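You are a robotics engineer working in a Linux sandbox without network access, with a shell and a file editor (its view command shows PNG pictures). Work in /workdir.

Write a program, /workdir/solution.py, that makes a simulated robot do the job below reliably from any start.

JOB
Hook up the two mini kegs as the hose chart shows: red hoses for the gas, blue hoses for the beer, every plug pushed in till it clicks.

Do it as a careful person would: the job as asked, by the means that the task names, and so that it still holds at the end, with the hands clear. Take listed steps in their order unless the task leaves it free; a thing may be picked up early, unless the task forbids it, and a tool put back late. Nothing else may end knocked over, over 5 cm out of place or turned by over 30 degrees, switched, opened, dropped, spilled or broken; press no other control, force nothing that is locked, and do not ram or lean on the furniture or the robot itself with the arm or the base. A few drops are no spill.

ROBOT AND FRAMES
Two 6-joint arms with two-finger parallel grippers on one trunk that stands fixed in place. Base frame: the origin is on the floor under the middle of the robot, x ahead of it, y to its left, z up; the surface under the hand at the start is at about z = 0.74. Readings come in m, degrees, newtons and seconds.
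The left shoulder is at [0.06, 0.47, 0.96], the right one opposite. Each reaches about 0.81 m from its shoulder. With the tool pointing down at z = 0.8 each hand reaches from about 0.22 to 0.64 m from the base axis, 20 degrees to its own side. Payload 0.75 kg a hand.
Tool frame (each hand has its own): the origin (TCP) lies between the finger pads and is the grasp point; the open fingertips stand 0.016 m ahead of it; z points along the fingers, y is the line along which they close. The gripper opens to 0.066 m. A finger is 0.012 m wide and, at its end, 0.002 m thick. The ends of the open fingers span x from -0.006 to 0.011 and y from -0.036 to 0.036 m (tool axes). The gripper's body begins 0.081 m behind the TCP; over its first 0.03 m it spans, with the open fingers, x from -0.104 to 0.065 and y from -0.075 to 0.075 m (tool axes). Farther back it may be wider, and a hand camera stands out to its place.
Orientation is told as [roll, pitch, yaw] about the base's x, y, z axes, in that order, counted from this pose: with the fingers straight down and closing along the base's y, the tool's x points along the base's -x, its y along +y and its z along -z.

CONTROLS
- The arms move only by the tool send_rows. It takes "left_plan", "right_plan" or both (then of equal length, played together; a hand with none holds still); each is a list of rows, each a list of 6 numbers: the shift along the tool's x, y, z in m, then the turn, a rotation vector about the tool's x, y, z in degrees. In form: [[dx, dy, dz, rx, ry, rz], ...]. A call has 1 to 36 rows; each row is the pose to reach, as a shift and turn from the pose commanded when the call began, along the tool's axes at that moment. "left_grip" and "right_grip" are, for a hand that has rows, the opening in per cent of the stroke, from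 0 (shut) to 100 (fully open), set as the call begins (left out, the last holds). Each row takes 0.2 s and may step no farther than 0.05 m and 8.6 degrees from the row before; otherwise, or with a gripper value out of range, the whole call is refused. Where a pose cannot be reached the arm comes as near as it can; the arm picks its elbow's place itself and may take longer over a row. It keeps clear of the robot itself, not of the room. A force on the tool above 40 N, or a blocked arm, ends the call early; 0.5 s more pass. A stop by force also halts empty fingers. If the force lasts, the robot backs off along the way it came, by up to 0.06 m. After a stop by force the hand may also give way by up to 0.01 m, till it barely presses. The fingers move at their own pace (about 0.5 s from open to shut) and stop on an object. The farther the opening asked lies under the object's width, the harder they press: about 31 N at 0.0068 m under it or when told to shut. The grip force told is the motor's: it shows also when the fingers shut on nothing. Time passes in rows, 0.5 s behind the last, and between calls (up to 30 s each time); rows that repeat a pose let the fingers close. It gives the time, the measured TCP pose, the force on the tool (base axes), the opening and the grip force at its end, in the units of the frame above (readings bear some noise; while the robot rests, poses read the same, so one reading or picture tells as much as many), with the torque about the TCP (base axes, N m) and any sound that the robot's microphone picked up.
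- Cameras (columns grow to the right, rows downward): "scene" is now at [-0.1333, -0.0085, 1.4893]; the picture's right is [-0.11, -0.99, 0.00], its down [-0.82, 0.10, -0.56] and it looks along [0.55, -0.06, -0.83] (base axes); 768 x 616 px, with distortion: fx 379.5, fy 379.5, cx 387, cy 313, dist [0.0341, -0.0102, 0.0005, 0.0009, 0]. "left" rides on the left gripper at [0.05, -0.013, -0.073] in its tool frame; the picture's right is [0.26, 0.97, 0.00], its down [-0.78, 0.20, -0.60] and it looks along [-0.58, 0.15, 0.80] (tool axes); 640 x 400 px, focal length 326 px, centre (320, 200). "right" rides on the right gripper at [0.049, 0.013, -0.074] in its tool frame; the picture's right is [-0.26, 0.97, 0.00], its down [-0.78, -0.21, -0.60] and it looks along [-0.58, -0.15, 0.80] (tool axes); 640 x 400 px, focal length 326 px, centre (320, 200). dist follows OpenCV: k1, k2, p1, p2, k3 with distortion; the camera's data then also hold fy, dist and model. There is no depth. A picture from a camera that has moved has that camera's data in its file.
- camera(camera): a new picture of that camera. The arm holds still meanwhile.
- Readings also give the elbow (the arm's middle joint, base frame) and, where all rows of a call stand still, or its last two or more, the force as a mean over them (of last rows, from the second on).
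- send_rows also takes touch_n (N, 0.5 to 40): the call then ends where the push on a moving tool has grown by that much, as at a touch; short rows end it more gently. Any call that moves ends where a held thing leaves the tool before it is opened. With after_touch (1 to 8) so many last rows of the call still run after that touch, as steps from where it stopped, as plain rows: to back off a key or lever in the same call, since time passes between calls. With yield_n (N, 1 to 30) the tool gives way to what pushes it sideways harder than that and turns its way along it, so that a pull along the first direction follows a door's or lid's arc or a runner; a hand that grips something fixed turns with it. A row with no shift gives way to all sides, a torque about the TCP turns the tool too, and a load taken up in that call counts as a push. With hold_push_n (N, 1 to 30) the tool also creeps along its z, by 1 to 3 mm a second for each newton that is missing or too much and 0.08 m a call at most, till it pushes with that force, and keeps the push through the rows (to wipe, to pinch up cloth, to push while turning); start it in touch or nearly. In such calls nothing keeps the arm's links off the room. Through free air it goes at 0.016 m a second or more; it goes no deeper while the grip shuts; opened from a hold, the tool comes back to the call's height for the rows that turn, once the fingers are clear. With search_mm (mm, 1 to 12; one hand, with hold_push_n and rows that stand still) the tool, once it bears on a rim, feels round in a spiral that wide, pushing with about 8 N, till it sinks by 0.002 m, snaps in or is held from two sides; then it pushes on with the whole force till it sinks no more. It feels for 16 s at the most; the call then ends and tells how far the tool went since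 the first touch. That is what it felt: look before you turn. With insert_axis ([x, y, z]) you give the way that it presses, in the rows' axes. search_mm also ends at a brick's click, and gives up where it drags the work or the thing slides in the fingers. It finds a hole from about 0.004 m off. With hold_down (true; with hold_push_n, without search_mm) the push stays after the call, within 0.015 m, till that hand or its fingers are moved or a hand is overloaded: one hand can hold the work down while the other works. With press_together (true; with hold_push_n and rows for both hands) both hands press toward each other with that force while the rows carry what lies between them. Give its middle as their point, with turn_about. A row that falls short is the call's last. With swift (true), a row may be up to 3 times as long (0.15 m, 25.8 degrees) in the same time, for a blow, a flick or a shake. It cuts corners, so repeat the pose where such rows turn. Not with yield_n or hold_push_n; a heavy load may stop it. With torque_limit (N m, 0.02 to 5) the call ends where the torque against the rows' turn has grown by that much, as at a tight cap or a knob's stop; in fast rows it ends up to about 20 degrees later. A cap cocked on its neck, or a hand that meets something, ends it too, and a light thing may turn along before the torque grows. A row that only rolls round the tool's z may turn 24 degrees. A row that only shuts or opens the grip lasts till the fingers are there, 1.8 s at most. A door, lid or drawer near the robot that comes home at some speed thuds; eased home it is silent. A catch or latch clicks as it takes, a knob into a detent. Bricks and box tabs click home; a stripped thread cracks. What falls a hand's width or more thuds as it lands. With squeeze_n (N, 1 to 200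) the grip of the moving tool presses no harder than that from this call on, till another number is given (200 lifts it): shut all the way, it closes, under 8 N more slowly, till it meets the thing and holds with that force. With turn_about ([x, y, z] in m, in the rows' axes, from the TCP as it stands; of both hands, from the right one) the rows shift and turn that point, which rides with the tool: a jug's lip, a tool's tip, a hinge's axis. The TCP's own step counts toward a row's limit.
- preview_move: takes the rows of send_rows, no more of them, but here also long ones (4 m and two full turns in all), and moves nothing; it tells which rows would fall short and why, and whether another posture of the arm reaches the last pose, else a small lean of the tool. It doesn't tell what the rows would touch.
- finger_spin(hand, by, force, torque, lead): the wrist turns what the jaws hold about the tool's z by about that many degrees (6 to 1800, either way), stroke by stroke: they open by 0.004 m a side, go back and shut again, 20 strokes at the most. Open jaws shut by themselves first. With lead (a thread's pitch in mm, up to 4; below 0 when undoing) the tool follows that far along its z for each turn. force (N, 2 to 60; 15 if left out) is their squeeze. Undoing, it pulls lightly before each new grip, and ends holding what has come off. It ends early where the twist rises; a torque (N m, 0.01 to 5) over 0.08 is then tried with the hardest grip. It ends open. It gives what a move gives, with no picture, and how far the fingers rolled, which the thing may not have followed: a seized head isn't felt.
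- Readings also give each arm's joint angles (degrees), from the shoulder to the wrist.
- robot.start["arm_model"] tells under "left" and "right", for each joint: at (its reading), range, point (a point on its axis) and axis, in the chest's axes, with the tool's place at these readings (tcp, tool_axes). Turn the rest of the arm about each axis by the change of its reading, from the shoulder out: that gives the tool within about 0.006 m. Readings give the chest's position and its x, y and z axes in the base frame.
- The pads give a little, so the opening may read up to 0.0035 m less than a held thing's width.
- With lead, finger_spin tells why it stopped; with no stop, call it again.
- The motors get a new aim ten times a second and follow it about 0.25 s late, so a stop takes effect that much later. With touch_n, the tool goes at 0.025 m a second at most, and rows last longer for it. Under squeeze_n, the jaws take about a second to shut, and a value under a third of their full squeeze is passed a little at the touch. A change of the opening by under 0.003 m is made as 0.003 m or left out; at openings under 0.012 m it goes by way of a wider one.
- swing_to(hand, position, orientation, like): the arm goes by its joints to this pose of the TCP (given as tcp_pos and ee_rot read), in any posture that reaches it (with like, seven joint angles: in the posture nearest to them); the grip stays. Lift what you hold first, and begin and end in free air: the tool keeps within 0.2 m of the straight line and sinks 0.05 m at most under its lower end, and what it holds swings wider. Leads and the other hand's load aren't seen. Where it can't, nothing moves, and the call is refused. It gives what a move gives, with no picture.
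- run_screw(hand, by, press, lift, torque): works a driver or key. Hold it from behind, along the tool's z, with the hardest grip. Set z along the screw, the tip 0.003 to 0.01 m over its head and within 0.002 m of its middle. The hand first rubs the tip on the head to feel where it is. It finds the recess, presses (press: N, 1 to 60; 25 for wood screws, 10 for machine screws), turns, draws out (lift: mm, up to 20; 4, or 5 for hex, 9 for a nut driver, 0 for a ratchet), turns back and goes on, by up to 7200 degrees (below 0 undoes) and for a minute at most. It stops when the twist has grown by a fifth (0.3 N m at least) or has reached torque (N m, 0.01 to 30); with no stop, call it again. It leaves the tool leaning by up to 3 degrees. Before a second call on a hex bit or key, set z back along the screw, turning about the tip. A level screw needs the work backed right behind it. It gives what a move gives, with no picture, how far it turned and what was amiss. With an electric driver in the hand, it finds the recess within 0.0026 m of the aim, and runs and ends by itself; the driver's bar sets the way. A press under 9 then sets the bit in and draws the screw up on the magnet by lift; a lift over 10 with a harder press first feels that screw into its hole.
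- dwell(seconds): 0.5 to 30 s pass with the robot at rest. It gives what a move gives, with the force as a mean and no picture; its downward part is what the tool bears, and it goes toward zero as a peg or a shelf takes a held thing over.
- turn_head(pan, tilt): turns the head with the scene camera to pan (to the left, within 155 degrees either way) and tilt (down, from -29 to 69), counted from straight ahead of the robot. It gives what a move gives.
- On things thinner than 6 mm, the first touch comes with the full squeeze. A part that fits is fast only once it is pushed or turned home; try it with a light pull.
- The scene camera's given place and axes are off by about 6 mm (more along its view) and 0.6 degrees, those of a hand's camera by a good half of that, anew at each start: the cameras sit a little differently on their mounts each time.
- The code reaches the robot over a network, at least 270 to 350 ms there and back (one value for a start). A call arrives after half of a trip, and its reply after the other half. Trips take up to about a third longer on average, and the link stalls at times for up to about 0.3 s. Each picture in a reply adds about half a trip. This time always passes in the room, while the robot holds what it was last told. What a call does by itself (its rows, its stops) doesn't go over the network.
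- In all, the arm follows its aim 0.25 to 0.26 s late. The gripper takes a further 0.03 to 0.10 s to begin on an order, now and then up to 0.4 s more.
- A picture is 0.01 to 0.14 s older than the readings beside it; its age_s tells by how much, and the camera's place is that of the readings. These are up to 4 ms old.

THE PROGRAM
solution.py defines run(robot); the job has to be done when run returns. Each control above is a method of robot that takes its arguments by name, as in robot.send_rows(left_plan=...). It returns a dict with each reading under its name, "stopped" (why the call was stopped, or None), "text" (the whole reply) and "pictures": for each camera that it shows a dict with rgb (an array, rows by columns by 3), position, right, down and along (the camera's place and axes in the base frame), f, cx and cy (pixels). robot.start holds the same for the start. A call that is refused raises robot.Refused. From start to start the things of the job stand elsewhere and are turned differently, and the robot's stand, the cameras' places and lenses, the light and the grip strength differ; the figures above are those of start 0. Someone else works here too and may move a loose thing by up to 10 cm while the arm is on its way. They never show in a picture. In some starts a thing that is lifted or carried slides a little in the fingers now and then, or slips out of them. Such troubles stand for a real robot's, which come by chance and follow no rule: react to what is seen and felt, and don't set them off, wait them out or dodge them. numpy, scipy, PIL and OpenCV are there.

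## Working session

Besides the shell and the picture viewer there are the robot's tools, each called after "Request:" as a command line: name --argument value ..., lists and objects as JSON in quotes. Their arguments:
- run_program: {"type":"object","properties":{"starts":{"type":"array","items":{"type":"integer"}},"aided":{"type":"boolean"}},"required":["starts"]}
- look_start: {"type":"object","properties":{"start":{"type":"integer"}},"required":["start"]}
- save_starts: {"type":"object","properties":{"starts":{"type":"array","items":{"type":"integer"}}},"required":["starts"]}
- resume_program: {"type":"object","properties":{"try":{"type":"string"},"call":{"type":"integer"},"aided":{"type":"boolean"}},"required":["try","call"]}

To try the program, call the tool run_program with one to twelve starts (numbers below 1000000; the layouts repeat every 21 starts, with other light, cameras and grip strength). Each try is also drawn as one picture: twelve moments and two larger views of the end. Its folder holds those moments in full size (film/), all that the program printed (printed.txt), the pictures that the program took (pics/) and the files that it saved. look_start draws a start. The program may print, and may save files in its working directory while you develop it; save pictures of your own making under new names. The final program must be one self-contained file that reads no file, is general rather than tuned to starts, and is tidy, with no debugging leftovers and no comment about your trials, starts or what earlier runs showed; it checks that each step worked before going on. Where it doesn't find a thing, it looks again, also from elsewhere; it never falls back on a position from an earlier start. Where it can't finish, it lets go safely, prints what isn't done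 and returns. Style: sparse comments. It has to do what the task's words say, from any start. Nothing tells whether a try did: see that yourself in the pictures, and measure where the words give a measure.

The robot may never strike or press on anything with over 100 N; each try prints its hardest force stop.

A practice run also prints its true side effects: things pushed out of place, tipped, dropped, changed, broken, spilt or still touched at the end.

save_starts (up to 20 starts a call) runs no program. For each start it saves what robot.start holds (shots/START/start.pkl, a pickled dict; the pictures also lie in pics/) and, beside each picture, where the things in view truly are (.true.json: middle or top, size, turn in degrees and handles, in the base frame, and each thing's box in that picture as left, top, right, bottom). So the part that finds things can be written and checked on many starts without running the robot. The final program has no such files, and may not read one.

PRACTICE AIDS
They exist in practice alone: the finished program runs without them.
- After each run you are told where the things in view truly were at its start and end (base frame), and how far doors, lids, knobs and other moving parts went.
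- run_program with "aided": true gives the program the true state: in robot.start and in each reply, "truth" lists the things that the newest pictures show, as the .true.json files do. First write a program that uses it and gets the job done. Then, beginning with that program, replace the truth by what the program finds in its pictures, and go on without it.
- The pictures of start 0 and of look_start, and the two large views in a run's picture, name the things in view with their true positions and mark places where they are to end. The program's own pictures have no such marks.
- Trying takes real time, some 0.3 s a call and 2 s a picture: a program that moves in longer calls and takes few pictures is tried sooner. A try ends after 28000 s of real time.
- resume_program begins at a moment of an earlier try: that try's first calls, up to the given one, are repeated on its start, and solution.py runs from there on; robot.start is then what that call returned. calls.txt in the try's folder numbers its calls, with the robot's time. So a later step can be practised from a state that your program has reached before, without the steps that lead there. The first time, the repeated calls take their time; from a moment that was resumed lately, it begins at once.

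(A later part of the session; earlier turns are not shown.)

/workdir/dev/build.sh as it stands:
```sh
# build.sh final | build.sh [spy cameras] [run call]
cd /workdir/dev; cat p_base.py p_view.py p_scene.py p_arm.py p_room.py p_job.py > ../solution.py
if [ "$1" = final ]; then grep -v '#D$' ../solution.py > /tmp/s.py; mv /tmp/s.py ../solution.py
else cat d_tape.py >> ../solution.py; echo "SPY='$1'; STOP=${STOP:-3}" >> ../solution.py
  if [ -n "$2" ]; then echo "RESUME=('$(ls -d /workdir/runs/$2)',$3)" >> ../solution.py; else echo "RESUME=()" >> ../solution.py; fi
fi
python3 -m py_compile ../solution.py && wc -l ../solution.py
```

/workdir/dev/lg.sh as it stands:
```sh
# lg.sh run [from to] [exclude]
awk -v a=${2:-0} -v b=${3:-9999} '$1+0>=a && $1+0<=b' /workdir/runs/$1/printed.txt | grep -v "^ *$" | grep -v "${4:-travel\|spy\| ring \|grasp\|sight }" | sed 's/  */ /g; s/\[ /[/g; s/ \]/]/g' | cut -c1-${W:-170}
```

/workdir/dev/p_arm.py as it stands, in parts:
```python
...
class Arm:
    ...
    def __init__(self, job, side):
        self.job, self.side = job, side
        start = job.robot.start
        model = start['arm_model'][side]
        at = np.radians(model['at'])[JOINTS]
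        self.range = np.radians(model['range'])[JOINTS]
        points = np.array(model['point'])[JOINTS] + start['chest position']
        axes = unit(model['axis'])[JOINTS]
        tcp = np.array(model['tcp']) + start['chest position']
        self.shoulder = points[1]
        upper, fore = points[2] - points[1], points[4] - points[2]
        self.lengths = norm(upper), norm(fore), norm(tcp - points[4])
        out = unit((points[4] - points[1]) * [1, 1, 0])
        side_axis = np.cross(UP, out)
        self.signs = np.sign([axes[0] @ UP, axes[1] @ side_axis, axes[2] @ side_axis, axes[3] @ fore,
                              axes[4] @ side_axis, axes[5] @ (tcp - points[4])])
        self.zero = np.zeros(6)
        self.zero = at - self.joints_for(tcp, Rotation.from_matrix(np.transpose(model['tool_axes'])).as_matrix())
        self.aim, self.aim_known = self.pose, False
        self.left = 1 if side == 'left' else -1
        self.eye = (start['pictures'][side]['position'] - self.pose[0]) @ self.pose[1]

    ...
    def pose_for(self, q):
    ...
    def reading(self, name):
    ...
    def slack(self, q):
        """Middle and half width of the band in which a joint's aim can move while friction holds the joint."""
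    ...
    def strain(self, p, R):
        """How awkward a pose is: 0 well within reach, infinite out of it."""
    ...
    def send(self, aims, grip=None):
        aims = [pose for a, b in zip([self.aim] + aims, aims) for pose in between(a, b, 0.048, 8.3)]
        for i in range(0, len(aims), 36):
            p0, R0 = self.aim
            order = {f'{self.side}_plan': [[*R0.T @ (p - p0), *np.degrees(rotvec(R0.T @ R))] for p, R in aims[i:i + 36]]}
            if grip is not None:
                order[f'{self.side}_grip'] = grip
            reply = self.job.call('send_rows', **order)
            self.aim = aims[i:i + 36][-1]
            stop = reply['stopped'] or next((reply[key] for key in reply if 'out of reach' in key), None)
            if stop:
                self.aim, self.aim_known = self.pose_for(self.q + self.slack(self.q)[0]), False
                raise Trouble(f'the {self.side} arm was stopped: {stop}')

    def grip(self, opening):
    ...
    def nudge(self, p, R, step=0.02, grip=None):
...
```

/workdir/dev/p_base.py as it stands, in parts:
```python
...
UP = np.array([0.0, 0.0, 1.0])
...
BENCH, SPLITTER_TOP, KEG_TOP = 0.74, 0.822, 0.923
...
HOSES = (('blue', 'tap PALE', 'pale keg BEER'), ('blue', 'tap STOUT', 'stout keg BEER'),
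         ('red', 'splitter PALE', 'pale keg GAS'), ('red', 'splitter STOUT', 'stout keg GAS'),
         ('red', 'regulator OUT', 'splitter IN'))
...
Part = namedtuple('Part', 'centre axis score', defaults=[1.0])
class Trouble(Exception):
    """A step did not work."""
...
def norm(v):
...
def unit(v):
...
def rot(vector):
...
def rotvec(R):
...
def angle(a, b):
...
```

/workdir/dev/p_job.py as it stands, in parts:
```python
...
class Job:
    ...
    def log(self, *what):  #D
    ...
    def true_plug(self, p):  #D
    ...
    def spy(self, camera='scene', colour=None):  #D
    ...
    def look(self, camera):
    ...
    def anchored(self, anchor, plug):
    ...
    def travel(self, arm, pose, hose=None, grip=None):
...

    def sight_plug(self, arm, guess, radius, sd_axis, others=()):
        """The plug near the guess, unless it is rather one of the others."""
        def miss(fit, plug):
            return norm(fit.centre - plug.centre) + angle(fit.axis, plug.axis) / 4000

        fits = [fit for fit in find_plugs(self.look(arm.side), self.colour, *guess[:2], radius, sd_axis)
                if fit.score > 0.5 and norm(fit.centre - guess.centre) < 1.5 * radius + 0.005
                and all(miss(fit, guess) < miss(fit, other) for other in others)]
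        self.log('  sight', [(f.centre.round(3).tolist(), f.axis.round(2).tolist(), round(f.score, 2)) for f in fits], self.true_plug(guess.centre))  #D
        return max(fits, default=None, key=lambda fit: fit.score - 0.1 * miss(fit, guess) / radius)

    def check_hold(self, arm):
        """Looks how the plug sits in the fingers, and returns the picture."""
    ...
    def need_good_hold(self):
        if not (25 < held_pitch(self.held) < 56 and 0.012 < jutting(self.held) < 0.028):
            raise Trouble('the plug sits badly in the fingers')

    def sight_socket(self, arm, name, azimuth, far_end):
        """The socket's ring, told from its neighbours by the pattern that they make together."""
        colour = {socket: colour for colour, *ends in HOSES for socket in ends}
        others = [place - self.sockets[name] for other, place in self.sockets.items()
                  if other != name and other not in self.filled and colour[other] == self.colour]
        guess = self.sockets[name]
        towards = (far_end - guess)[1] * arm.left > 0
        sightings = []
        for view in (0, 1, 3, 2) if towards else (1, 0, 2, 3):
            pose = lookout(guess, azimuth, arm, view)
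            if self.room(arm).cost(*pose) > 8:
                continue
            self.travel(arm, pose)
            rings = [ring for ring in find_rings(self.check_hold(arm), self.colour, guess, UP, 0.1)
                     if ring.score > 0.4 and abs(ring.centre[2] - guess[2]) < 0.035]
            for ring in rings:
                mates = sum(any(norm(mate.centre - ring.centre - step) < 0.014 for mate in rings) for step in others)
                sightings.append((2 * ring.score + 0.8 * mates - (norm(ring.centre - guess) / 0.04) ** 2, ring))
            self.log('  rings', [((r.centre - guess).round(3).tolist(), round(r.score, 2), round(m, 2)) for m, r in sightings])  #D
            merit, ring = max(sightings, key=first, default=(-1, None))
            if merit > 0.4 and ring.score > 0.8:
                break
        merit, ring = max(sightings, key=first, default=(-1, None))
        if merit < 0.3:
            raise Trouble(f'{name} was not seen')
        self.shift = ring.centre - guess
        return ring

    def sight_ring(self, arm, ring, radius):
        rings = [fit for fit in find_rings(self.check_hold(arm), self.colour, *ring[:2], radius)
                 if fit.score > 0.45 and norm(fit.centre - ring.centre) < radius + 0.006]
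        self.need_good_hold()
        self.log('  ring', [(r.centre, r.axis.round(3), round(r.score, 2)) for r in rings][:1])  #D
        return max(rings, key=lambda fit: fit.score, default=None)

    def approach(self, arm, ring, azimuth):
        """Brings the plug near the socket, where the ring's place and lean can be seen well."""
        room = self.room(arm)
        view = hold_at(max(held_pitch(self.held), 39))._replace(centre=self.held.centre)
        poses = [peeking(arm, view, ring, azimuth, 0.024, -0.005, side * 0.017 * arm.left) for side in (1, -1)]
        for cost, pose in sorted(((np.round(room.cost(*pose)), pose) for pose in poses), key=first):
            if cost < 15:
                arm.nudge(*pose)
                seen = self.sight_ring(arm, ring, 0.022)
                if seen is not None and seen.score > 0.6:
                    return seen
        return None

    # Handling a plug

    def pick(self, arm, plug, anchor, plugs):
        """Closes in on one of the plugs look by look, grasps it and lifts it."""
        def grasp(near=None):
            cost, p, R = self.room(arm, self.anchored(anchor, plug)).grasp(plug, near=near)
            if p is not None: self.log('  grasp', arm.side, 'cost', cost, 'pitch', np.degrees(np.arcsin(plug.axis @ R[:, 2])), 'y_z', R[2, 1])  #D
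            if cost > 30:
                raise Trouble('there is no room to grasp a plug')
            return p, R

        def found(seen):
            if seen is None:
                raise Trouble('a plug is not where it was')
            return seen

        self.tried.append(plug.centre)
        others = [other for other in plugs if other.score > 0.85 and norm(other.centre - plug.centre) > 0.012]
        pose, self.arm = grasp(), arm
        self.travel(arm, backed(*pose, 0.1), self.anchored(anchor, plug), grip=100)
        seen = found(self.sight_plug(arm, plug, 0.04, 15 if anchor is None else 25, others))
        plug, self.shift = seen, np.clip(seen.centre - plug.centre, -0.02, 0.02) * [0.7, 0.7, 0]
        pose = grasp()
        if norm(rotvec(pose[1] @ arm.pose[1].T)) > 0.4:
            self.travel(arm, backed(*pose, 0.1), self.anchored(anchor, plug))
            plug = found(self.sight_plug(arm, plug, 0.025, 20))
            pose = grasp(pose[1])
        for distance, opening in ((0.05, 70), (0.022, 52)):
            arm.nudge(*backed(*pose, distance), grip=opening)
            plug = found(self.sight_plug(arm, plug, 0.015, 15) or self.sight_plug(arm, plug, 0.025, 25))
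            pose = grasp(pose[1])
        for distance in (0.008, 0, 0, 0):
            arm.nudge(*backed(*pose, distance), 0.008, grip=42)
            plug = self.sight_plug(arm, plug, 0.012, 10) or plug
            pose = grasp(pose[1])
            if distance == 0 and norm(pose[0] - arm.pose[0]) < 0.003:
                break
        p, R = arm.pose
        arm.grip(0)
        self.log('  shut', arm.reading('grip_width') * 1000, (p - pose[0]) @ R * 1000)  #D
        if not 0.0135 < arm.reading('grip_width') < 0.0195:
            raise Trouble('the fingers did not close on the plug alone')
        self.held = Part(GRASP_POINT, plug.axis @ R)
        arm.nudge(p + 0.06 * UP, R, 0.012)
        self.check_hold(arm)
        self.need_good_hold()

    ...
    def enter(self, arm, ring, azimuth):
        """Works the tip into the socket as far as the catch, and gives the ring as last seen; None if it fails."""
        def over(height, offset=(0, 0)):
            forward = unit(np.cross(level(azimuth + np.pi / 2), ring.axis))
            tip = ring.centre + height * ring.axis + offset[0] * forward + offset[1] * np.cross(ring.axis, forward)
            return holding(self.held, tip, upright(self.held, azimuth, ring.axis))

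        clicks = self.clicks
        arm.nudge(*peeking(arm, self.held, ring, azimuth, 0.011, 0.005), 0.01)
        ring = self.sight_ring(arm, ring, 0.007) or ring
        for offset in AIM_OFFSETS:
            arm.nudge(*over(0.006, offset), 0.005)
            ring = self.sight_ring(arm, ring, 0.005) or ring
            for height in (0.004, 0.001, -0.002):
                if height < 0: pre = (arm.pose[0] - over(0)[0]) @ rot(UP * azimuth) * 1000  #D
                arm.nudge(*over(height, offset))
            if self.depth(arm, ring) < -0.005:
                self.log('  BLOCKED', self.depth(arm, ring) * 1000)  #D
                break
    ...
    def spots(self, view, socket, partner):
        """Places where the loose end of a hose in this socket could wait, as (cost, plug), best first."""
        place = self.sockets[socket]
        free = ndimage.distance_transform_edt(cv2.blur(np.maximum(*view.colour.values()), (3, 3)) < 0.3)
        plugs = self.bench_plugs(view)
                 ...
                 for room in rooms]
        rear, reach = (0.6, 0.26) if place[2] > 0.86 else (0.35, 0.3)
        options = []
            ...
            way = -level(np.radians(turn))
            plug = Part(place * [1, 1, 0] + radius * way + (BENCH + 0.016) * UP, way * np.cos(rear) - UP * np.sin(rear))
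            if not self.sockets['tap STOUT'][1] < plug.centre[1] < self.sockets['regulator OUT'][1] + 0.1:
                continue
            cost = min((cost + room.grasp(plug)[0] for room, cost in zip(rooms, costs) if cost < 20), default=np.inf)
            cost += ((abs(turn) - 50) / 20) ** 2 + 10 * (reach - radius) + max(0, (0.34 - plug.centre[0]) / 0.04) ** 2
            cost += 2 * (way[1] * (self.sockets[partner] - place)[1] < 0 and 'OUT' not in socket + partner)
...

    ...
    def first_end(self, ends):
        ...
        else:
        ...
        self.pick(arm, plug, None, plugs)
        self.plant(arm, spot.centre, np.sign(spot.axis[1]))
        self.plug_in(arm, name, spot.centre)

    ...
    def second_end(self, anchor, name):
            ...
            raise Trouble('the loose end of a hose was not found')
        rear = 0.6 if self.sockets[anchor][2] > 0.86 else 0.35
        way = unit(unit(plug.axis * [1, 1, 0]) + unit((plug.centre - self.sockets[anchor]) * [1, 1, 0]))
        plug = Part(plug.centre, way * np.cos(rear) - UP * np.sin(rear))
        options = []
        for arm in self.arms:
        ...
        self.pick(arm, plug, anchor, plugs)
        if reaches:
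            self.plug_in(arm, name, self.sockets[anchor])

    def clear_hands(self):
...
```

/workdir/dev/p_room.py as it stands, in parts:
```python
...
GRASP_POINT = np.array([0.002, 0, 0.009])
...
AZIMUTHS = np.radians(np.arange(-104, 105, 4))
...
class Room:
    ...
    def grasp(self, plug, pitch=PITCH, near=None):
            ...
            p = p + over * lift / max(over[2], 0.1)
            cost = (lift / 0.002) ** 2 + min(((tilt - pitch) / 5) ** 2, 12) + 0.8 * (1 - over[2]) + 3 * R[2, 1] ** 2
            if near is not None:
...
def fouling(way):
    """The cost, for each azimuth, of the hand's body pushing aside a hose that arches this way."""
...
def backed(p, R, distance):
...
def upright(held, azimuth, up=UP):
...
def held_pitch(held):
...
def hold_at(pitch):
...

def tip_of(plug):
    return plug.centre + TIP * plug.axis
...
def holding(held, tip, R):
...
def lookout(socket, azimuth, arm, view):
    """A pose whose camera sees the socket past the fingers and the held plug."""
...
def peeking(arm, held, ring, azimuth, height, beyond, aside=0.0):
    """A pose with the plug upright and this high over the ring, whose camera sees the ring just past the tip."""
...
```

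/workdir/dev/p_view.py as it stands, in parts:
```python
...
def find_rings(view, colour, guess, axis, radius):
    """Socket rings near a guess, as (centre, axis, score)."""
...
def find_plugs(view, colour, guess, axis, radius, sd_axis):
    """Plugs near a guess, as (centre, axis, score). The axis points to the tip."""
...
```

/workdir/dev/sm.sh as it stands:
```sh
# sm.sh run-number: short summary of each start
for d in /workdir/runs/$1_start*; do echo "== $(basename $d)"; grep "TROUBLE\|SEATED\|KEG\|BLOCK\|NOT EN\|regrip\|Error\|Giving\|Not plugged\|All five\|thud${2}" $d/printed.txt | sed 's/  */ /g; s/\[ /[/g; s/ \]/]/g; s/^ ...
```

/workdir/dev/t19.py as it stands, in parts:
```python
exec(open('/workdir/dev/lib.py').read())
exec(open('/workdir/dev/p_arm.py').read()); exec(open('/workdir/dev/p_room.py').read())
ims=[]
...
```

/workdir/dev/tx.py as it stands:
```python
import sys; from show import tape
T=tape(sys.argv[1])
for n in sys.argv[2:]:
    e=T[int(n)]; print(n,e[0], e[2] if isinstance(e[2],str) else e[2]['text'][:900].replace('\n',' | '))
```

```bash
cd /workdir; W=150 sh dev/lg.sh 030_start2 296 340 'sight\|grasp\|held\|travel\|spy'; W=150 sh dev/lg.sh 030_start2 369 405 'sight\|grasp\|held\|travel\|spy';  python3 dev/show.py 030_start2 4 0.6 300-304h 312h 373-377h 385h
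```

```text
297 545 rings [([-0.003, 0.003, 0.001], 0.9, 1.79)]
298 545 insert pale keg GAS left cost 0.459 az -12.0
300 548 ring [(array([0.6051, 0.0518, 0.9189]), array([-0.004, 0.017, 1.]), 0.81)]
302 551 ring [(array([0.6014, 0.0547, 0.9206]), array([0.003, 0.011, 1.]), 0.82)]
304 554 ring []
308 565 try [-0.7 0.] pre [-1.5 0. 1.4] end [-0.2 -1.2 -0.5] [2.4, -0.9, 11.7]
310 567 depth -0.597
313 571 ring []
317 581 try [0.7 0.] pre [-0. -0.8 0.8] end [0.8 -0.8 0.3] [-1.7, 3.4, 11.1]
319 583 depth -0.963
322 587 ring []
326 598 try [-2.2 0.] pre [-2.6 0.9 1.2] end [-2.2 0.2 1.3] [-0.5, 2.1, 11.7]
328 600 depth -1.312
331 604 ring []
335 614 try [-0.7 1.6] pre [-1.4 1.3 0.8] end [-1.6 1.1 -7.2] [6.1, -4.9, 7.3]
337 616 depth 6.584
338 616 regrip
339 619 lean [-2.1 1.5 -0.1] hole [-1.4 0.3 -6.4]
370 679 rings [([-0.002, 0.009, -0.006], 0.89, 2.51), ([0.001, 0.116, -0.01], 0.86, -6.68)]
371 679 insert splitter STOUT left cost 2.199 az 4.0
373 682 ring [(array([0.5667, 0.1522, 0.8173]), array([0.005, 0.016, 1.]), 0.92)]
375 685 ring [(array([0.5652, 0.1527, 0.8204]), array([0.007, 0.02 , 1.]), 0.79)]
377 687 ring [(array([0.5653, 0.1529, 0.8208]), array([0.001, 0.021, 1.]), 0.84)]
381 698 try [-0.7 0.] pre [-0.1 -0.6 2.1] end [1.4 0.6 -1.7] [5.0, -1.6, 8.4]
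383 700 depth 2.481
386 703 ring [(array([0.565 , 0.1532, 0.8206]), array([0.004, 0.019, 1.]), 0.84)]
390 714 try [0.7 0.] pre [0.5 -1. 1.] end [1. -0.8 -1.1] [-0.2, -1.5, 14.2]
392 716 depth 0.164
395 720 ring [(array([0.5647, 0.1534, 0.82]), array([0.009, 0.017, 1.]), 0.86)]
399 731 try [-2.2 0.] pre [-3. -0.6 0.1] end [-2.1 0.4 -7.2] [5.4, -2.9, 7.4]
401 733 depth 7.132
402 733 lean [0.2 1.5 -0.] hole [-1.7 -0.1 -7.1]
404 741 push 16 [0.7 0.4 -1.9] [2.0, 0.8, 17.9]
```

View /workdir/v/m.png

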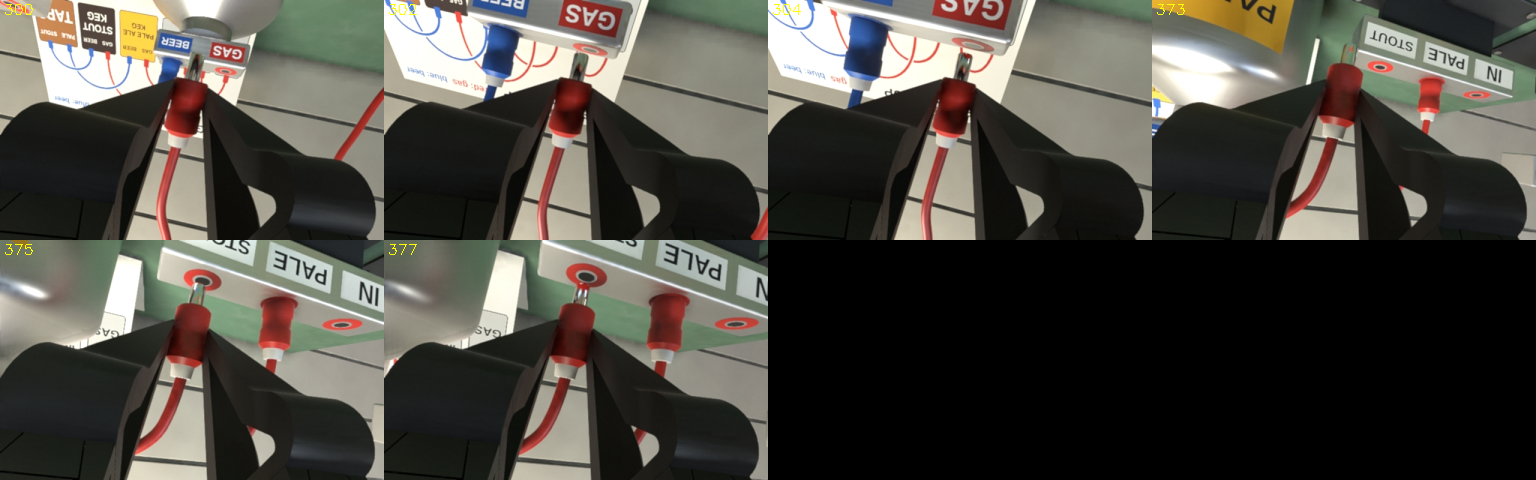

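```bash
cd /workdir/dev; cat ed.py; cp p_job.py old_job.py; cp p_room.py old_room.py; cp p_arm.py old_arm.py; cat > /tmp/e.py <<'E'
exec(open('/workdir/dev/ed.py').read())
import re
def replace_def(file, name, text):
    s=open(file).read()
    m=re.search(r'^( *)def %s\(.*?(?=\n\n+(?:\1def |\1# |class |def |[A-Z#]))' % name, s, re.S|re.M)
    assert m, name
    open(file,'w').write(s[:m.start()]+text.strip('\n')+s[m.end():])
J='/workdir/dev/p_job.py'
replace_def(J,'sight_plug','''
    def sight_plug(self, arm, guess, searches, others=()):
        """The plug near the guess, unless it is rather one of the others. Each search is (radius, spread of axis)."""
        def miss(fit, plug):
            return norm(fit.centre - plug.centre) + angle(fit.axis, plug.axis) / 4000

        view, found = self.look(arm.side), []
        for radius, sd_axis in searches:
            found += [fit for fit in find_plugs(view, self.colour, *guess[:2], radius, sd_axis)
                      if fit.score > 0.5 and norm(fit.centre - guess.centre) < 1.5 * radius + 0.005
                      and all(miss(fit, guess) < miss(fit, other) for other in others)]
            if any(fit.score > 0.65 for fit in found):
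                break
        self.log('  sight', [(f.centre.round(3).tolist(), f.axis.round(2).tolist(), round(f.score, 2)) for f in found], self.true_plug(guess.centre))  #D
        return max(found, default=None, key=lambda fit: fit.score - 0.1 * miss(fit, guess) / radius)
''')
replace_def(J,'sight_socket','''
    def sight_socket(self, arm, name, azimuth, far_end):
        """The socket's ring, told from its neighbours by the pattern that they make together."""
        colour = {socket: colour for colour, *ends in HOSES for socket in ends}
        others = [place - self.sockets[name] for other, place in self.sockets.items()
                  if other != name and other not in self.filled and colour[other] == self.colour]
        guess, room = self.sockets[name], self.room(arm)
        towards = (far_end - guess)[1] * arm.left > 0
        sightings = []
        for view in (0, 1, 3, 2) if towards else (1, 0, 2, 3):
            poses = {turn: lookout(guess, azimuth + turn, arm, view) for turn in np.arange(-4, 5) * 0.2}
            cost, pose = min(((room.cost(*pose) + 6 * turn ** 2, pose) for turn, pose in poses.items()), key=first)
            if cost > 10:
                continue
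            self.travel(arm, pose)
            rings = [ring for ring in find_rings(self.check_hold(arm), self.colour, guess, UP, 0.1)
                     if ring.score > 0.4 and abs(ring.centre[2] - guess[2]) < 0.035]
            for ring in rings:
                mates = sum(any(norm(mate.centre - ring.centre - step) < 0.014 for mate in rings) for step in others)
                sightings.append((2 * ring.score + 0.8 * mates - (norm(ring.centre - guess) / 0.04) ** 2, ring))
            self.log('  rings', [((r.centre - guess).round(3).tolist(), round(r.score, 2), round(m, 2)) for m, r in sightings])  #D
            merit, ring = max(sightings, key=first, default=(-1, None))
            if merit > 0.4 and ring.score > 0.8:
                break
        merit, ring = max(sightings, key=first, default=(-1, None))
        if merit < 0.3:
            raise Trouble(f'{name} was not seen')
        self.shift = ring.centre - guess
        return ring
''')
replace_def(J,'sight_ring','''
    def sight_ring(self, arm, ring, *radii):
        view, found = self.check_hold(arm), []
        self.need_good_hold()
        for radius in radii:
            found += [fit for fit in find_rings(view, self.colour, *ring[:2], radius)
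                      if fit.score > 0.45 and norm(fit.centre - ring.centre) < radius + 0.006]
            if any(fit.score > 0.7 for fit in found):
                break
        self.log('  ring', [(r.centre, r.axis.round(3), round(r.score, 2)) for r in sorted(found, key=lambda r: -r.score)][:1])  #D
        return max(found, key=lambda fit: fit.score, default=None)
''')
replace_def(J,'approach','''
    def approach(self, arm, ring, azimuth):
        """Brings the plug over the socket look by look, till the ring is seen where it was expected."""
        room = self.room(arm)
        steep = hold_at(max(held_pitch(self.held), 39))._replace(centre=self.held.centre)
        poses = [peeking(arm, steep, ring, azimuth, 0.024, -0.003, side * 0.02 * arm.left) for side in (1, -1)]
        for cost, pose in sorted(((np.round(room.cost(*pose)), pose) for pose in poses), key=first):
            if cost < 15:
                arm.nudge(*pose)
                seen = self.sight_ring(arm, ring, 0.022)
                if seen is not None and seen.score > 0.6:
                    ring = seen
                    break
        else:
            return None
        for beyond in (0.005, 0.005, 0.008, 0.003):
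            arm.nudge(*peeking(arm, self.held, ring, azimuth, 0.006 + beyond, beyond), 0.01)
            seen = self.sight_ring(arm, ring, 0.007, 0.025)
            if seen is not None:
                settled, ring = norm(seen.centre - ring.centre) < 0.0055 and seen.score > 0.6, seen
                if settled:
                    return ring
        return None
''')
replace_def(J,'pick','''
    def pick(self, arm, plug, anchor, plugs):
        """Closes in on one of the plugs look by look, grasps it and lifts it."""
        def grasp(near=None):
            cost, p, R = self.room(arm, self.anchored(anchor, plug)).grasp(plug, near=near)
            if p is not None: self.log('  grasp', arm.side, 'cost', cost, 'pitch', np.degrees(np.arcsin(plug.axis @ R[:, 2])), 'y_z', R[2, 1])  #D
            if cost > 25:
                raise Trouble('there is no room to grasp a plug')
            return p, R

        def sighted(*searches):
            seen = self.sight_plug(arm, plug, searches, others)
            if seen is None:
                raise Trouble('a plug is not where it was')
            return seen

        self.tried.append(plug.centre)
        others = [other for other in plugs if other.score > 0.85 and norm(other.centre - plug.centre) > 0.012]
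        pose, self.arm = grasp(), arm
        self.travel(arm, backed(*pose, 0.1), self.anchored(anchor, plug), grip=100)
        seen = sighted((0.04, 15 if anchor is None else 25))
        offset = (seen.centre - plug.centre) * [1, 1, 0]
        plug, self.shift = seen, 0.7 * np.clip(offset, -0.02, 0.02)
        others = [other._replace(centre=other.centre + offset) for other in others]
        pose = grasp()
        if norm(rotvec(pose[1] @ arm.pose[1].T)) > 0.4:
            self.travel(arm, backed(*pose, 0.1), self.anchored(anchor, plug))
            plug = sighted((0.025, 20))
            pose = grasp(pose[1])
        for distance, opening in ((0.05, 70), (0.022, 52), (0.008, 42)):
            arm.nudge(*backed(*pose, distance), distance / 2 + 0.004, opening)
            plug = sighted((0.013, 12), (0.035, 20))
            pose = grasp(pose[1])
        lead = np.zeros(3)
        for _ in range(8):
            # The back of the hand may bear on an arching hose and shove its plug ahead.
            arm.nudge(pose[0] + lead, pose[1], 0.008)
            seen = self.sight_plug(arm, plug, ((0.012, 10), (0.04, 20)), others) or plug
            forward = unit(seen.axis * [1, 1, 0])
            slid, plug = (seen.centre - plug.centre) @ forward, seen
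            lead = forward * min(slid, 0.015) * (slid > 0.006)
            pose = grasp(pose[1])
            if norm(pose[0] - arm.pose[0]) < 0.003:
                break
        p, R = arm.pose
        arm.grip(0)
        self.log('  shut', arm.reading('grip_width') * 1000, (p - pose[0]) @ R * 1000)  #D
        if not 0.0135 < arm.reading('grip_width') < 0.0195:
            raise Trouble('the fingers did not close on the plug alone')
        self.held = Part(GRASP_POINT, plug.axis @ R)
        way = np.zeros(3) if anchor is None else unit((self.sockets[anchor] - p) * [1, 1, 0])
        arm.nudge(p + 0.06 * UP + 0.01 * way, R, 0.012)
        self.check_hold(arm)
        self.need_good_hold()

    def stand_up(self, arm, anchor):
        """Raises the plug and tips it towards upright, so that the hand cannot scoop up the hose when it turns."""
        p, R = arm.pose
        room, hose = self.room(arm), -R @ self.held.axis
        way = (p - self.sockets[anchor]) * [1, 1, 0]
        options = []
        for short, radius, height in itertools.product((15, 25, 35, 45), (0.27, 0.24, 0.3), (0.2, 0.15)):
            turn = rot(unit(np.cross(hose, UP)) * np.radians(max(0, angle(hose, UP) - short)))
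            tip = self.sockets[anchor] * [1, 1, 0] + min(radius, norm(way)) * unit(way) + (BENCH + height) * UP
            pose = holding(self.held, tip, turn @ R)
            options.append((room.cost(*pose, 0.05) + short / 10 - 10 * height + 10 * abs(radius - 0.27), pose))
        cost, pose = min(options, key=first)
        self.log('stand up', cost, angle(-pose[1] @ self.held.axis, UP))  #D
        if cost < 12:
            self.travel(arm, pose)
            self.spy()  #D
''')
replace_def(J,'plant','''
    def plant(self, arm, spot):
        """Lifts the hose till its far plug dangles, and sets that plug down beyond the spot, to be dragged there."""
        way = unit(spot.axis * [1, 1, 0])
        options = []
        for beyond, swing in itertools.product((0.07, 0.04, 0.01, -0.03, -0.08), (-0.6, -0.3, 0, 0.3, 0.6)):
            lean, place = rot(UP * swing) @ way, (spot.centre + beyond * way) * [1, 1, 0]
            for azimuth, foul in zip(AZIMUTHS[::3], fouling(lean)[::3]):
                R = rot(np.cross(UP, lean) * np.pi / 4) @ upright(self.held, azimuth)
                pose = holding(self.held, place - 0.11 * lean + (BENCH + 0.385) * UP, R)
                cost = arm.strain(*pose) + 2 * foul + 0.5 * azimuth ** 2 + lean[0] ** 2 + swing ** 2 - 40 * beyond
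                options.append((cost + 100 * max(0, 0.27 - place[0]), pose, place))
        cost, (p, R), place = min(options, key=first)
        self.log('plant', cost, spot.centre, place)  #D
        if np.isfinite(cost):
            self.travel(arm, (p, R))
            arm.send([arm.aim] * 5)
            self.spy()  #D
            steps = [p - 0.09 * UP - back * way for back in (0.08, 0.04, 0)]
            arm.nudge(next((step for step in steps if np.isfinite(arm.strain(step, R))), p), R)
            self.spy()  #D
''')
s=open(J).read()
def sub1(a,b):
    global s
    assert s.count(a)==1,(a,s.count(a)); s=s.replace(a,b)
sub1('''        arm.nudge(*peeking(arm, self.held, ring, azimuth, 0.011, 0.005), 0.01)
        ring = self.sight_ring(arm, ring, 0.007) or ring
''','')
sub1("self.plant(arm, spot.centre, np.sign(spot.axis[1]))","self.plant(arm, spot)")
sub1("rear, reach = (0.6, 0.26) if place[2] > 0.86 else (0.35, 0.3)","reach = 0.305 if place[2] > 0.86 else 0.345")
sub1("(BENCH + 0.016) * UP, way * np.cos(rear) - UP * np.sin(rear))","(BENCH + 0.013) * UP, nose_down(way))")
sub1("max(0, (0.34 - plug.centre[0]) / 0.04) ** 2","max(0, (0.31 - plug.centre[0]) / 0.03) ** 2")
sub1('''        rear = 0.6 if self.sockets[anchor][2] > 0.86 else 0.35
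        way = unit(unit(plug.axis * [1, 1, 0]) + unit((plug.centre - self.sockets[anchor]) * [1, 1, 0]))
        plug = Part(plug.centre, way * np.cos(rear) - UP * np.sin(rear))
''','''        way = unit(2 * unit(plug.axis * [1, 1, 0]) + unit((plug.centre - self.sockets[anchor]) * [1, 1, 0]))
        plug = Part(plug.centre, nose_down(way))
''')
sub1('''        if reaches:
            self.plug_in''','''        if reaches:
            self.stand_up(arm, anchor)
            self.plug_in''')
sub1("25 < held_pitch(self.held) < 56","26 < held_pitch(self.held) < 56")
open(J,'w').write(s)
F='/workdir/dev/p_room.py'; s=open(F).read()
sub1("min(((tilt - pitch) / 5) ** 2, 12)","min(((tilt - pitch) / 5) ** 2, 7)")
sub1('''def tip_of(plug):''','''def nose_down(way):
    """The axis of a plug that its arching hose tips forward on the bench."""
    return way * np.cos(0.4) - UP * np.sin(0.4)


def tip_of(plug):''')
open(F,'w').write(s)
F='/workdir/dev/p_arm.py'; s=open(F).read()
sub1('''                self.aim, self.aim_known = self.pose_for(self.q + self.slack(self.q)[0]), False
''','''                self.aim, self.aim_known = self.pose, False
''')
open(F,'w').write(s)
E
python3 /tmp/e.py; sed -n '/^def replace_def/,/^J=/p' /tmp/e.py | head -5 >> ed.py; sed -i '1i import re' ed.py; STOP=5 sh build.sh scene; grep -n "aim_known" p_*.py; python3 tx.py 030_start3 290-320 2>/dev/null | grep -o "stopped.*" | head -3
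```

```text
def sub(f,a,b):
    s=open('/workdir/dev/'+f).read(); assert s.count(a)==1,(f,s.count(a),a); open('/workdir/dev/'+f,'w').write(s.replace(a,b))
def swap(f,start,end,new):
    s=open('/workdir/dev/'+f).read(); i=s.index(start); j=s.index(end,i+1) if end else len(s); open('/workdir/dev/'+f,'w').write(s[:i]+new+s[j:])
1486 ../solution.py
p_arm.py:36:        self.aim, self.aim_known = self.pose, False
p_arm.py:107:        self.aim, self.aim_known = (np.array(p, float), R), not reply['stopped']
p_arm.py:120:                self.aim, self.aim_known = self.pose, False
p_job.py:71:        if not arm.aim_known or norm(arm.pose[0] - pose[0]) > 0.05:
```

Request:
run_program --starts '[1,2,3,4]' --aided true

```text
start 1: the program ran to its end; ended at 1032 s after 542 calls; force stops 0; side effects: none; picture: runs/031_start1/film.png
truly, at the start (base frame, m): red gas hose middle [0.42, 0.116, 0.745]; red plug middle [0.443, 0.356, 0.749], turned 167.0 degrees; red plug middle [0.392, -0.123, 0.749], turned -99.0 degrees; red gas hose middle [0.383, 0.006, 0.744]; red plug middle [0.339, 0.243, 0.749], turned -174.0 degrees; red plug middle [0.417, -0.233, 0.749], turned -178.0 degrees; red gas hose middle [0.272, -0.065, 0.746]; red plug middle [0.245, 0.172, 0.749], turned -169.0 degrees; red plug middle [0.23, -0.294, 0.749], turned -117.0 degrees; blue beer hose middle [0.333, -0.185, 0.744]; blue plug middle [0.316, 0.055, 0.749], turned -177.0 degrees; blue plug middle [0.317, -0.425, 0.749], turned 163.0 degrees; blue beer hose middle [0.285, -0.238, 0.745]; blue plug middle [0.296, 0.002, 0.749], turned -96.0 degrees; blue plug middle [0.28, -0.479, 0.749], turned 173.0 degrees; pale ale tap handle middle [0.478, -0.355, 0.895], turned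 to 0.0 degrees (shut 0.0, open 35.0)
truly, at the end (base frame, m): red gas hose middle [0.517, -0.032, 0.986]; red plug middle [0.52, 0.103, 0.832], turned -51.0 degrees; red plug middle [0.53, -0.172, 0.933], turned 129.0 degrees; red gas hose middle [0.534, 0.083, 1.0]; red plug middle [0.52, 0.155, 0.832], turned -2.0 degrees; red plug middle [0.505, 0.001, 0.933], turned 144.0 degrees; red gas hose middle [0.551, 0.278, 0.974]; red plug middle [0.52, 0.207, 0.832], turned 16.0 degrees; red plug middle [0.519, 0.282, 0.91], turned 121.0 degrees; blue beer hose middle [0.526, -0.206, 1.016]; blue plug middle [0.516, -0.054, 0.933], turned 100.0 degrees; blue plug middle [0.548, -0.355, 0.9], turned -92.0 degrees; blue beer hose middle [0.498, -0.345, 1.016]; blue plug middle [0.528, -0.228, 0.933], turned 125.0 degrees; blue plug middle [0.548, -0.435, 0.9], turned -104.0 degrees; stout tap handle middle [0.478, -0.435, 0.895], turned to 0.0 degrees (shut 0.0, open 35.0)
truly, parts that move: pale ale tap handle turns from 0 (shut) to 35 (open) degrees: 0 at the start, 0 to 0 on the way, 0 at the end; stout tap handle turns from 0 (shut) to 35 (open) degrees: 0 at the start, 0 to 0 on the way, 0 at the end

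start 2: the program ran to its end; ended at 975 s after 529 calls; force stops 0; side effects: none; picture: runs/031_start2/film.png
truly, at the start (base frame, m): red gas hose middle [0.443, 0.089, 0.744]; red plug middle [0.455, 0.33, 0.749], turned 173.0 degrees; red plug middle [0.431, -0.151, 0.749], turned 175.0 degrees; red gas hose middle [0.46, 0.015, 0.746]; red plug middle [0.468, 0.255, 0.749], turned 149.0 degrees; red plug middle [0.442, -0.224, 0.749], turned 20.0 degrees; red gas hose middle [0.302, 0.073, 0.744]; red plug middle [0.316, 0.313, 0.749], turned 176.0 degrees; red plug middle [0.29, -0.168, 0.749], turned 176.0 degrees; blue beer hose middle [0.471, -0.113, 0.747]; blue plug middle [0.498, 0.125, 0.75], turned 166.0 degrees; blue plug middle [0.458, -0.353, 0.749], turned -10.0 degrees; blue beer hose middle [0.355, -0.18, 0.744]; blue plug middle [0.333, 0.06, 0.749], turned -175.0 degrees; blue plug middle [0.377, -0.42, 0.749], turned -175.0 degrees; pale ale tap handle middle [0.528, -0.305, 0.895], turned to 0.0 degrees (shut 0.0, open 35.0)
truly, at the end (base frame, m): red gas hose middle [0.567, 0.018, 0.985]; red plug middle [0.57, 0.153, 0.832], turned 3.0 degrees; red plug middle [0.549, -0.121, 0.933], turned 90.0 degrees; red gas hose middle [0.543, 0.248, 0.979]; red plug middle [0.57, 0.332, 0.91], turned -46.0 degrees; red plug middle [0.57, 0.257, 0.832], turned 144.0 degrees; red gas hose middle [0.607, 0.14, 0.999]; red plug middle [0.57, 0.205, 0.832], turned -1.0 degrees; red plug middle [0.605, 0.056, 0.933], turned 77.0 degrees; blue beer hose middle [0.564, -0.286, 1.036]; blue plug middle [0.549, -0.177, 0.933], turned 51.0 degrees; blue plug middle [0.598, -0.385, 0.9], turned -54.0 degrees; blue beer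 hose middle [0.594, -0.154, 1.004]; blue plug middle [0.608, -0.001, 0.933], turned -149.0 degrees; blue plug middle [0.598, -0.305, 0.9], turned -87.0 degrees; stout tap handle middle [0.528, -0.385, 0.895], turned to 0.0 degrees (shut 0.0, open 35.0)
truly, parts that move: pale ale tap handle turns from 0 (shut) to 35 (open) degrees: 0 at the start, 0 to 0 on the way, 0 at the end; stout tap handle turns from 0 (shut) to 35 (open) degrees: 0 at the start, 0 to 0 on the way, 0 at the end

start 3: the program ran to its end; ended at 345 s after 180 calls; force stops 0; side effects: none; picture: runs/031_start3/film.png
truly, at the start (base frame, m): red gas hose middle [0.372, 0.123, 0.744]; red plug middle [0.346, 0.362, 0.749], turned -176.0 degrees; red plug middle [0.366, -0.116, 0.749], turned 164.0 degrees; red gas hose middle [0.292, 0.025, 0.744]; red plug middle [0.276, 0.265, 0.749], turned -177.0 degrees; red plug middle [0.309, -0.216, 0.749], turned -177.0 degrees; red gas hose middle [0.24, -0.052, 0.744]; red plug middle [0.244, 0.188, 0.749], turned 178.0 degrees; red plug middle [0.236, -0.294, 0.749], turned 178.0 degrees; blue beer hose middle [0.427, -0.111, 0.744]; blue plug middle [0.437, 0.13, 0.749], turned 170.0 degrees; blue plug middle [0.412, -0.351, 0.749], turned 172.0 degrees; blue beer hose middle [0.35, -0.234, 0.744]; blue plug middle [0.373, 0.006, 0.749], turned 170.0 degrees; blue plug middle [0.328, -0.474, 0.749], turned 171.0 degrees; pale ale tap handle middle [0.478, -0.355, 0.895], turned to 0.0 degrees (shut 0.0, open 35.0)
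truly, at the end (base frame, m): red gas hose middle [0.369, 0.127, 0.744]; red plug middle [0.346, 0.367, 0.749], turned 176.0 degrees; red plug middle [0.387, -0.114, 0.749], turned 175.0 degrees; red gas hose middle [0.291, 0.023, 0.746]; red plug middle [0.268, 0.263, 0.749], turned 4.0 degrees; red plug middle [0.307, -0.218, 0.749], turned -176.0 degrees; red gas hose middle [0.24, -0.052, 0.744]; red plug middle [0.244, 0.188, 0.749], turned 178.0 degrees; red plug middle [0.236, -0.294, 0.749], turned 178.0 degrees; blue beer hose middle [0.427, -0.111, 0.744]; blue plug middle [0.437, 0.13, 0.749], turned 170.0 degrees; blue plug middle [0.412, -0.351, 0.749], turned 172.0 degrees; blue beer hose middle [0.503, -0.218, 0.953]; blue plug middle [0.55, -0.052, 0.934], turned -5.0 degrees; blue plug middle [0.593, -0.349, 0.899], turned -59.0 degrees; stout tap handle middle [0.478, -0.435, 0.895], turned to 0.0 degrees (shut 0.0, open 35.0)
truly, parts that move: pale ale tap handle turns from 0 (shut) to 35 (open) degrees: 0 at the start, 0 to 0 on the way, 0 at the end; stout tap handle turns from 0 (shut) to 35 (open) degrees: 0 at the start, 0 to 0 on the way, 0 at the end

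start 4: the program ran to its end; ended at 1078 s after 558 calls; force stops 3, the hardest at 40 N; side effects: kl red hose1 is still touched; picture: runs/031_start4/film.png
truly, at the start (base frame, m): red gas hose middle [0.467, 0.032, 0.746]; red plug middle [0.499, 0.27, 0.749], turned 24.0 degrees; red plug middle [0.398, -0.195, 0.759], turned 138.0 degrees; red gas hose middle [0.394, 0.013, 0.744]; red plug middle [0.411, 0.252, 0.749], turned 164.0 degrees; red plug middle [0.406, -0.228, 0.749], turned 113.0 degrees; red gas hose middle [0.286, 0.125, 0.744]; red plug middle [0.298, 0.366, 0.749], turned 176.0 degrees; red plug middle [0.275, -0.116, 0.749], turned 176.0 degrees; blue beer hose middle [0.447, -0.134, 0.745]; blue plug middle [0.362, 0.089, 0.749], turned -60.0 degrees; blue plug middle [0.467, -0.37, 0.749], turned 172.0 degrees; blue beer hose middle [0.341, -0.064, 0.744]; blue plug middle [0.336, 0.177, 0.749], turned -180.0 degrees; blue plug middle [0.348, -0.305, 0.749], turned -174.0 degrees; pale ale tap handle middle [0.528, -0.305, 0.895], turned to 0.0 degrees (shut 0.0, open 35.0)
truly, at the end (base frame, m): red gas hose middle [0.529, 0.317, 0.987]; red plug middle [0.569, 0.333, 0.911], turned -133.0 degrees; red plug middle [0.569, 0.258, 0.833], turned 102.0 degrees; red gas hose middle [0.567, 0.029, 0.985]; red plug middle [0.569, 0.153, 0.832], turned 97.0 degrees; red plug middle [0.573, -0.125, 0.933], turned 179.0 degrees; red gas hose middle [0.617, 0.137, 0.997]; red plug middle [0.57, 0.205, 0.832], turned -5.0 degrees; red plug middle [0.624, 0.052, 0.933], turned 69.0 degrees; blue beer hose middle [0.574, -0.302, 1.034]; blue plug middle [0.568, -0.181, 0.933], turned -15.0 degrees; blue plug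 middle [0.598, -0.385, 0.9], turned -116.0 degrees; blue beer hose middle [0.593, -0.155, 1.01]; blue plug middle [0.615, -0.004, 0.933], turned 119.0 degrees; blue plug middle [0.598, -0.305, 0.9], turned -86.0 degrees; stout tap handle middle [0.528, -0.385, 0.895], turned to 0.0 degrees (shut 0.0, open 35.0)
truly, parts that move: pale ale tap handle turns from 0 (shut) to 35 (open) degrees: 0 at the start, 0 to 0 on the way, -0 at the end; stout tap handle turns from 0 (shut) to 35 (open) degrees: 0 at the start, 0 to 0 on the way, 0 at the end
```

```bash
cd /workdir; python3 dev/hs.py 031; sh dev/sm.sh 031 | cut -c1-700; tail -c 3600 runs/031_start3/printed.txt | grep -v "^ *$" | tail -12 | cut -c1-200
```

```text
== 031_start1
11 F tap PALE right: plan 43 roll 0.0 cost 0 w16.4 [-1, -1, 1] (3,8|43) (4,9|42) (3,8|42) t p OK
53 S pale keg BEER right: plan 39 roll -0.0 cost 1 w16.4 [-2, 1, -1] (3,10|38) (4,10|36) (4,10|37) t p OK
94 F tap STOUT right: plan 43 roll 0.0 cost 0 w16.4 [0, 0, 0] (2,9|43) (3,8|42) (3,8|42) t p OK
140 S stout keg BEER right: !a plug is not where it was
149 S stout keg BEER right: plan 39 roll 0.2 cost 2 w16.4 [13, 5, 14] (2,9|40) (2,9|40) (2,9|40) t p p p p p p !the plug does not click
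232 S stout keg BEER right: plan 43 roll 0.2 cost 2 w16.9 [0, 1, 0] (3,11|38) (3,11|37) (3,11|37) t p p OK
277 F splitter PALE left: plan 43 roll -0.0 cost 0 w16.4 [-1, 2, 0] (2,9|42) (3,10|42) (3,10|42) t p OK
319 S pale keg GAS left: plan 23 roll -0.4 cost 9 w17.4 [2, 1, -1] (-2,13|27) (-1,13|27) (-1,13|26) t p p p OK
366 F splitter STOUT left: plan 43 roll 0.2 cost 4 w17.3 [0, 1, 1] (1,10|43) (1,10|41) (1,10|42) t p p OK
412 S stout keg GAS right: plan 35 roll 0.0 cost 6 w16.4 [3, 1, 0] (0,9|30) (1,9|30) (1,9|30) t R p p OK
461 F splitter IN left: plan 43 roll -0.2 cost 5 w17.0 [-1, 0, 1] (1,10|42) (2,10|42) (2,10|42) t p OK
503 S regulator OUT left: plan 35 roll -0.4 cost 7 w17.5 [1, 2, 0] (0,10|32) (1,11|32) (1,11|34) t p OK
== 031_start2
11 F tap PALE right: plan 43 roll -0.0 cost 0 w16.4 [-1, 0, -1] (3,10|42) (5,9|42) (4,9|42) t p OK
53 S pale keg BEER right: plan 43 roll 0.2 cost 0 w16.5 [0, 2, -1] (2,10|42) (3,10|41) (3,10|43) t p OK
94 F tap STOUT right: plan 8 roll -0.2 cost 18 w17.0 [-1, -2, -2] (3,12|8) !the plug sits badly in the f
117 F tap STOUT right: plan 43 roll 0.0 cost 0 w16.4 [-2, 0, -1] (4,10|41) (5,9|40) (5,9|40) t p OK
159 S stout keg BEER right: plan 43 roll -0.2 cost 1 w16.5 [-2, -5, -3] (4,12|38) (4,13|41) (4,13|41) t t t p p OK
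235 F splitter PALE left: plan 43 roll 0.0 cost 0 w16.4 [-2, 0, -1] (5,10|43) (5,10|45) (5,11|45) t p OK
277 S pale keg GAS left: plan 39 roll -0.2 cost 5 w16.8 [1, 2, 1] (-0,10|35) (1,10|33) (1,10|33) t t p p OK
329 F splitter STOUT left: plan 43 roll 0.0 cost 0 w16.5 [-2, -1, 0] (4,8|43) (4,8|42) (4,9|43) t p OK
371 S stout keg GAS right: plan 35 roll 0.0 cost 7 w16.6 [1, 1, 0] (1,9|32) (1,9|32) (1,9|32) t R p p OK
418 F regulator OUT left: plan 43 roll 0.2 cost 1 w17.2 [-1, -1, -2] (2,12|42) (3,12|40) (3,12|40) t p p p OK
468 S splitter IN left: plan 35 roll 0.0 cost 5 w16.4 [4, 0, 3] (-2,8|33) (-1,8|35) (-1,8|35) t R p p OK
== 031_start3
11 F tap PALE right: plan 43 roll 0.0 cost 0 w16.4 [-1, -2, -1] !the right arm was stopped: s
30 F tap PALE right: plan 43 roll 0.0 cost 0 w16.8 [0, 1, 1] !the right arm was stopped: s
49 F pale keg BEER right: plan 43 roll 0.0 cost 0 w16.4 [2, 1, -1] (1,9|48) (2,9|42) (2,10|44) t p p OK
95 S tap PALE right: plan 23 roll -0.2 cost 8 w17.5 [0, 1, 0] (1,10|24) !the plug sits badly in the f
122 S tap PALE right: plan 39 roll 0.0 cost 1 w16.8 [2, 0, -7] (0,17|42) (1,16|40) (1,16|39) !the right arm was stopped: s !the loose end of a hose was 
== 031_start4
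11 F tap PALE right: plan 43 roll 0.0 cost 0 w16.4 [-2, 0, -1] (4,10|40) (6,10|41) (6,10|41) t p OK
53 S pale keg BEER right: plan 43 roll 0.2 cost 0 w17.2 [1, 2, -1] (2,10|43) (2,10|42) !there is no room for the han
83 S pale keg BEER right: plan 43 roll 0.2 cost 2 w17.2 [1, 3, 3] (-1,8|45) !pale keg BEER was not seen
122 S pale keg BEER right: plan 39 roll 0.2 cost 2 w16.4 [-1, 2, -1] (3,8|39) (3,9|38) (3,9|38) t p p p OK
171 F stout keg BEER right: plan 43 roll 0.0 cost 1 w16.4 [2, 1, -2] (-0,10|42) (0,10|42) (0,10|43) t p p OK
217 S tap STOUT right: plan 35 roll -0.4 cost 7 w17.5 [1, -1, -1] (1,10|31) (2,10|31) (2,10|30) t R p OK
264 F splitter PALE left: plan 43 roll 0.0 cost 0 w16.4 [-2, 1, 0] (4,9|44) (5,10|42) (5,10|43) t p p OK
312 S pale keg GAS left: plan 39 roll -0.2 cost 5 w17.2 [2, 2, 2] (-1,9|39) (-0,8|38) (-0,9|38) t R p p OK
363 F stout keg GAS right: plan 43 roll -0.0 cost 0 w16.4 [0, 2, -1] (2,8|42) (3,8|41) (3,8|42) t p OK
405 S splitter STOUT left: plan 35 roll -0.2 cost 4 w16.4 [2, -1, 2] (-0,7|35) (1,7|34) (1,7|34) t p R p OK
457 F regulator OUT left: plan 39 roll 0.2 cost 7 w17.2 [0, -1, 1] (1,9|39) (3,10|38) (2,10|38) t p p OK
504 S splitter IN left: plan 43 roll -0.0 cost 1 w17.2 [1, 2, -1] (2,9|43) (2,9|43) (2,8|43) t p p OK !the left arm was stopped: st !the left arm was stopped: st !the left arm was stopped: st
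== 031_start1
47 +tap PALE; 88 +pale keg BEER; 132 +tap STOUT; 142 !a plug is not where it was; 222 !the plug does not click; 271 +stout keg BEER; 313 +splitter PALE; 360 +pale keg GAS; 406 +splitter STOUT; 445 regrip; 455 +stout keg GAS; 497 +splitter IN; 536 +regulator OUT; All hoses are plugged in.; 
== 031_start2
47 +tap PALE; 88 +pale keg BEER; 107 !the plug sits badly in the fingers; 153 +tap STOUT; 229 +stout keg BEER; 271 +splitter PALE; 323 +pale keg GAS; 365 +splitter STOUT; 402 regrip; 412 +stout keg GAS; 462 +regulator OUT; 513 regrip; 523 +splitter IN; All hoses are plugged in.; 
== 031_start3
23 !the right arm was stopped: stopped in row 6 (right hand): the held thing left the tool; the commanded pose is now the measured one; 42 !the right arm was stopped: stopped in row 8 (right hand): the held thing left the tool; the commanded pose is now the measured one; 89 +pale keg BEER; 111 !the plug sits badly in the fingers; 166 !the right arm was stopped: stopped in row 22 (right hand): the held thing left the tool; the commanded pose is now the measured one; 179 !the loose end of a hose was not found; if >= STOP: raise RuntimeError #D; RuntimeError ; 
== 031_start4
47 +tap PALE; 73 !there is no room for the hand at pale keg BEER; 112 !pale keg BEER was not seen; 165 +pale keg BEER; 211 +stout keg BEER; 252 regrip; 258 +tap STOUT; 306 +splitter PALE; 347 regrip; 357 +pale keg GAS; 399 +stout keg GAS; 445 regrip; 451 +splitter STOUT; 498 +regulator OUT; 548 +splitter IN; 553 !the left arm was stopped: stopped in row 5 (left hand): the force on the tool passed its limit at 40 N (the readings are from after the stop); the commanded pose is now the measured one; 555 !the left arm was stopped: stopped in row 4 (left hand): the force on the tool passed its limit at 40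 N (the readings are from after the stop); the commanded pose is now the measured one; 557 !t
During handling of the above exception, another exception occurred:
Traceback (most recent call last):
  File "solution.py", line 1481, in run
    _run(Tape(robot, *RESUME))
    ~~~~^^^^^^^^^^^^^^^^^^^^^^
  File "solution.py", line 1422, in run
    job.connect(*hose)
    ~~~~~~~~~~~^^^^^^^
  File "solution.py", line 1408, in connect
    if self.troubles >= STOP: raise RuntimeError  #D
                              ^^^^^^^^^^^^^^^^^^
RuntimeError
```

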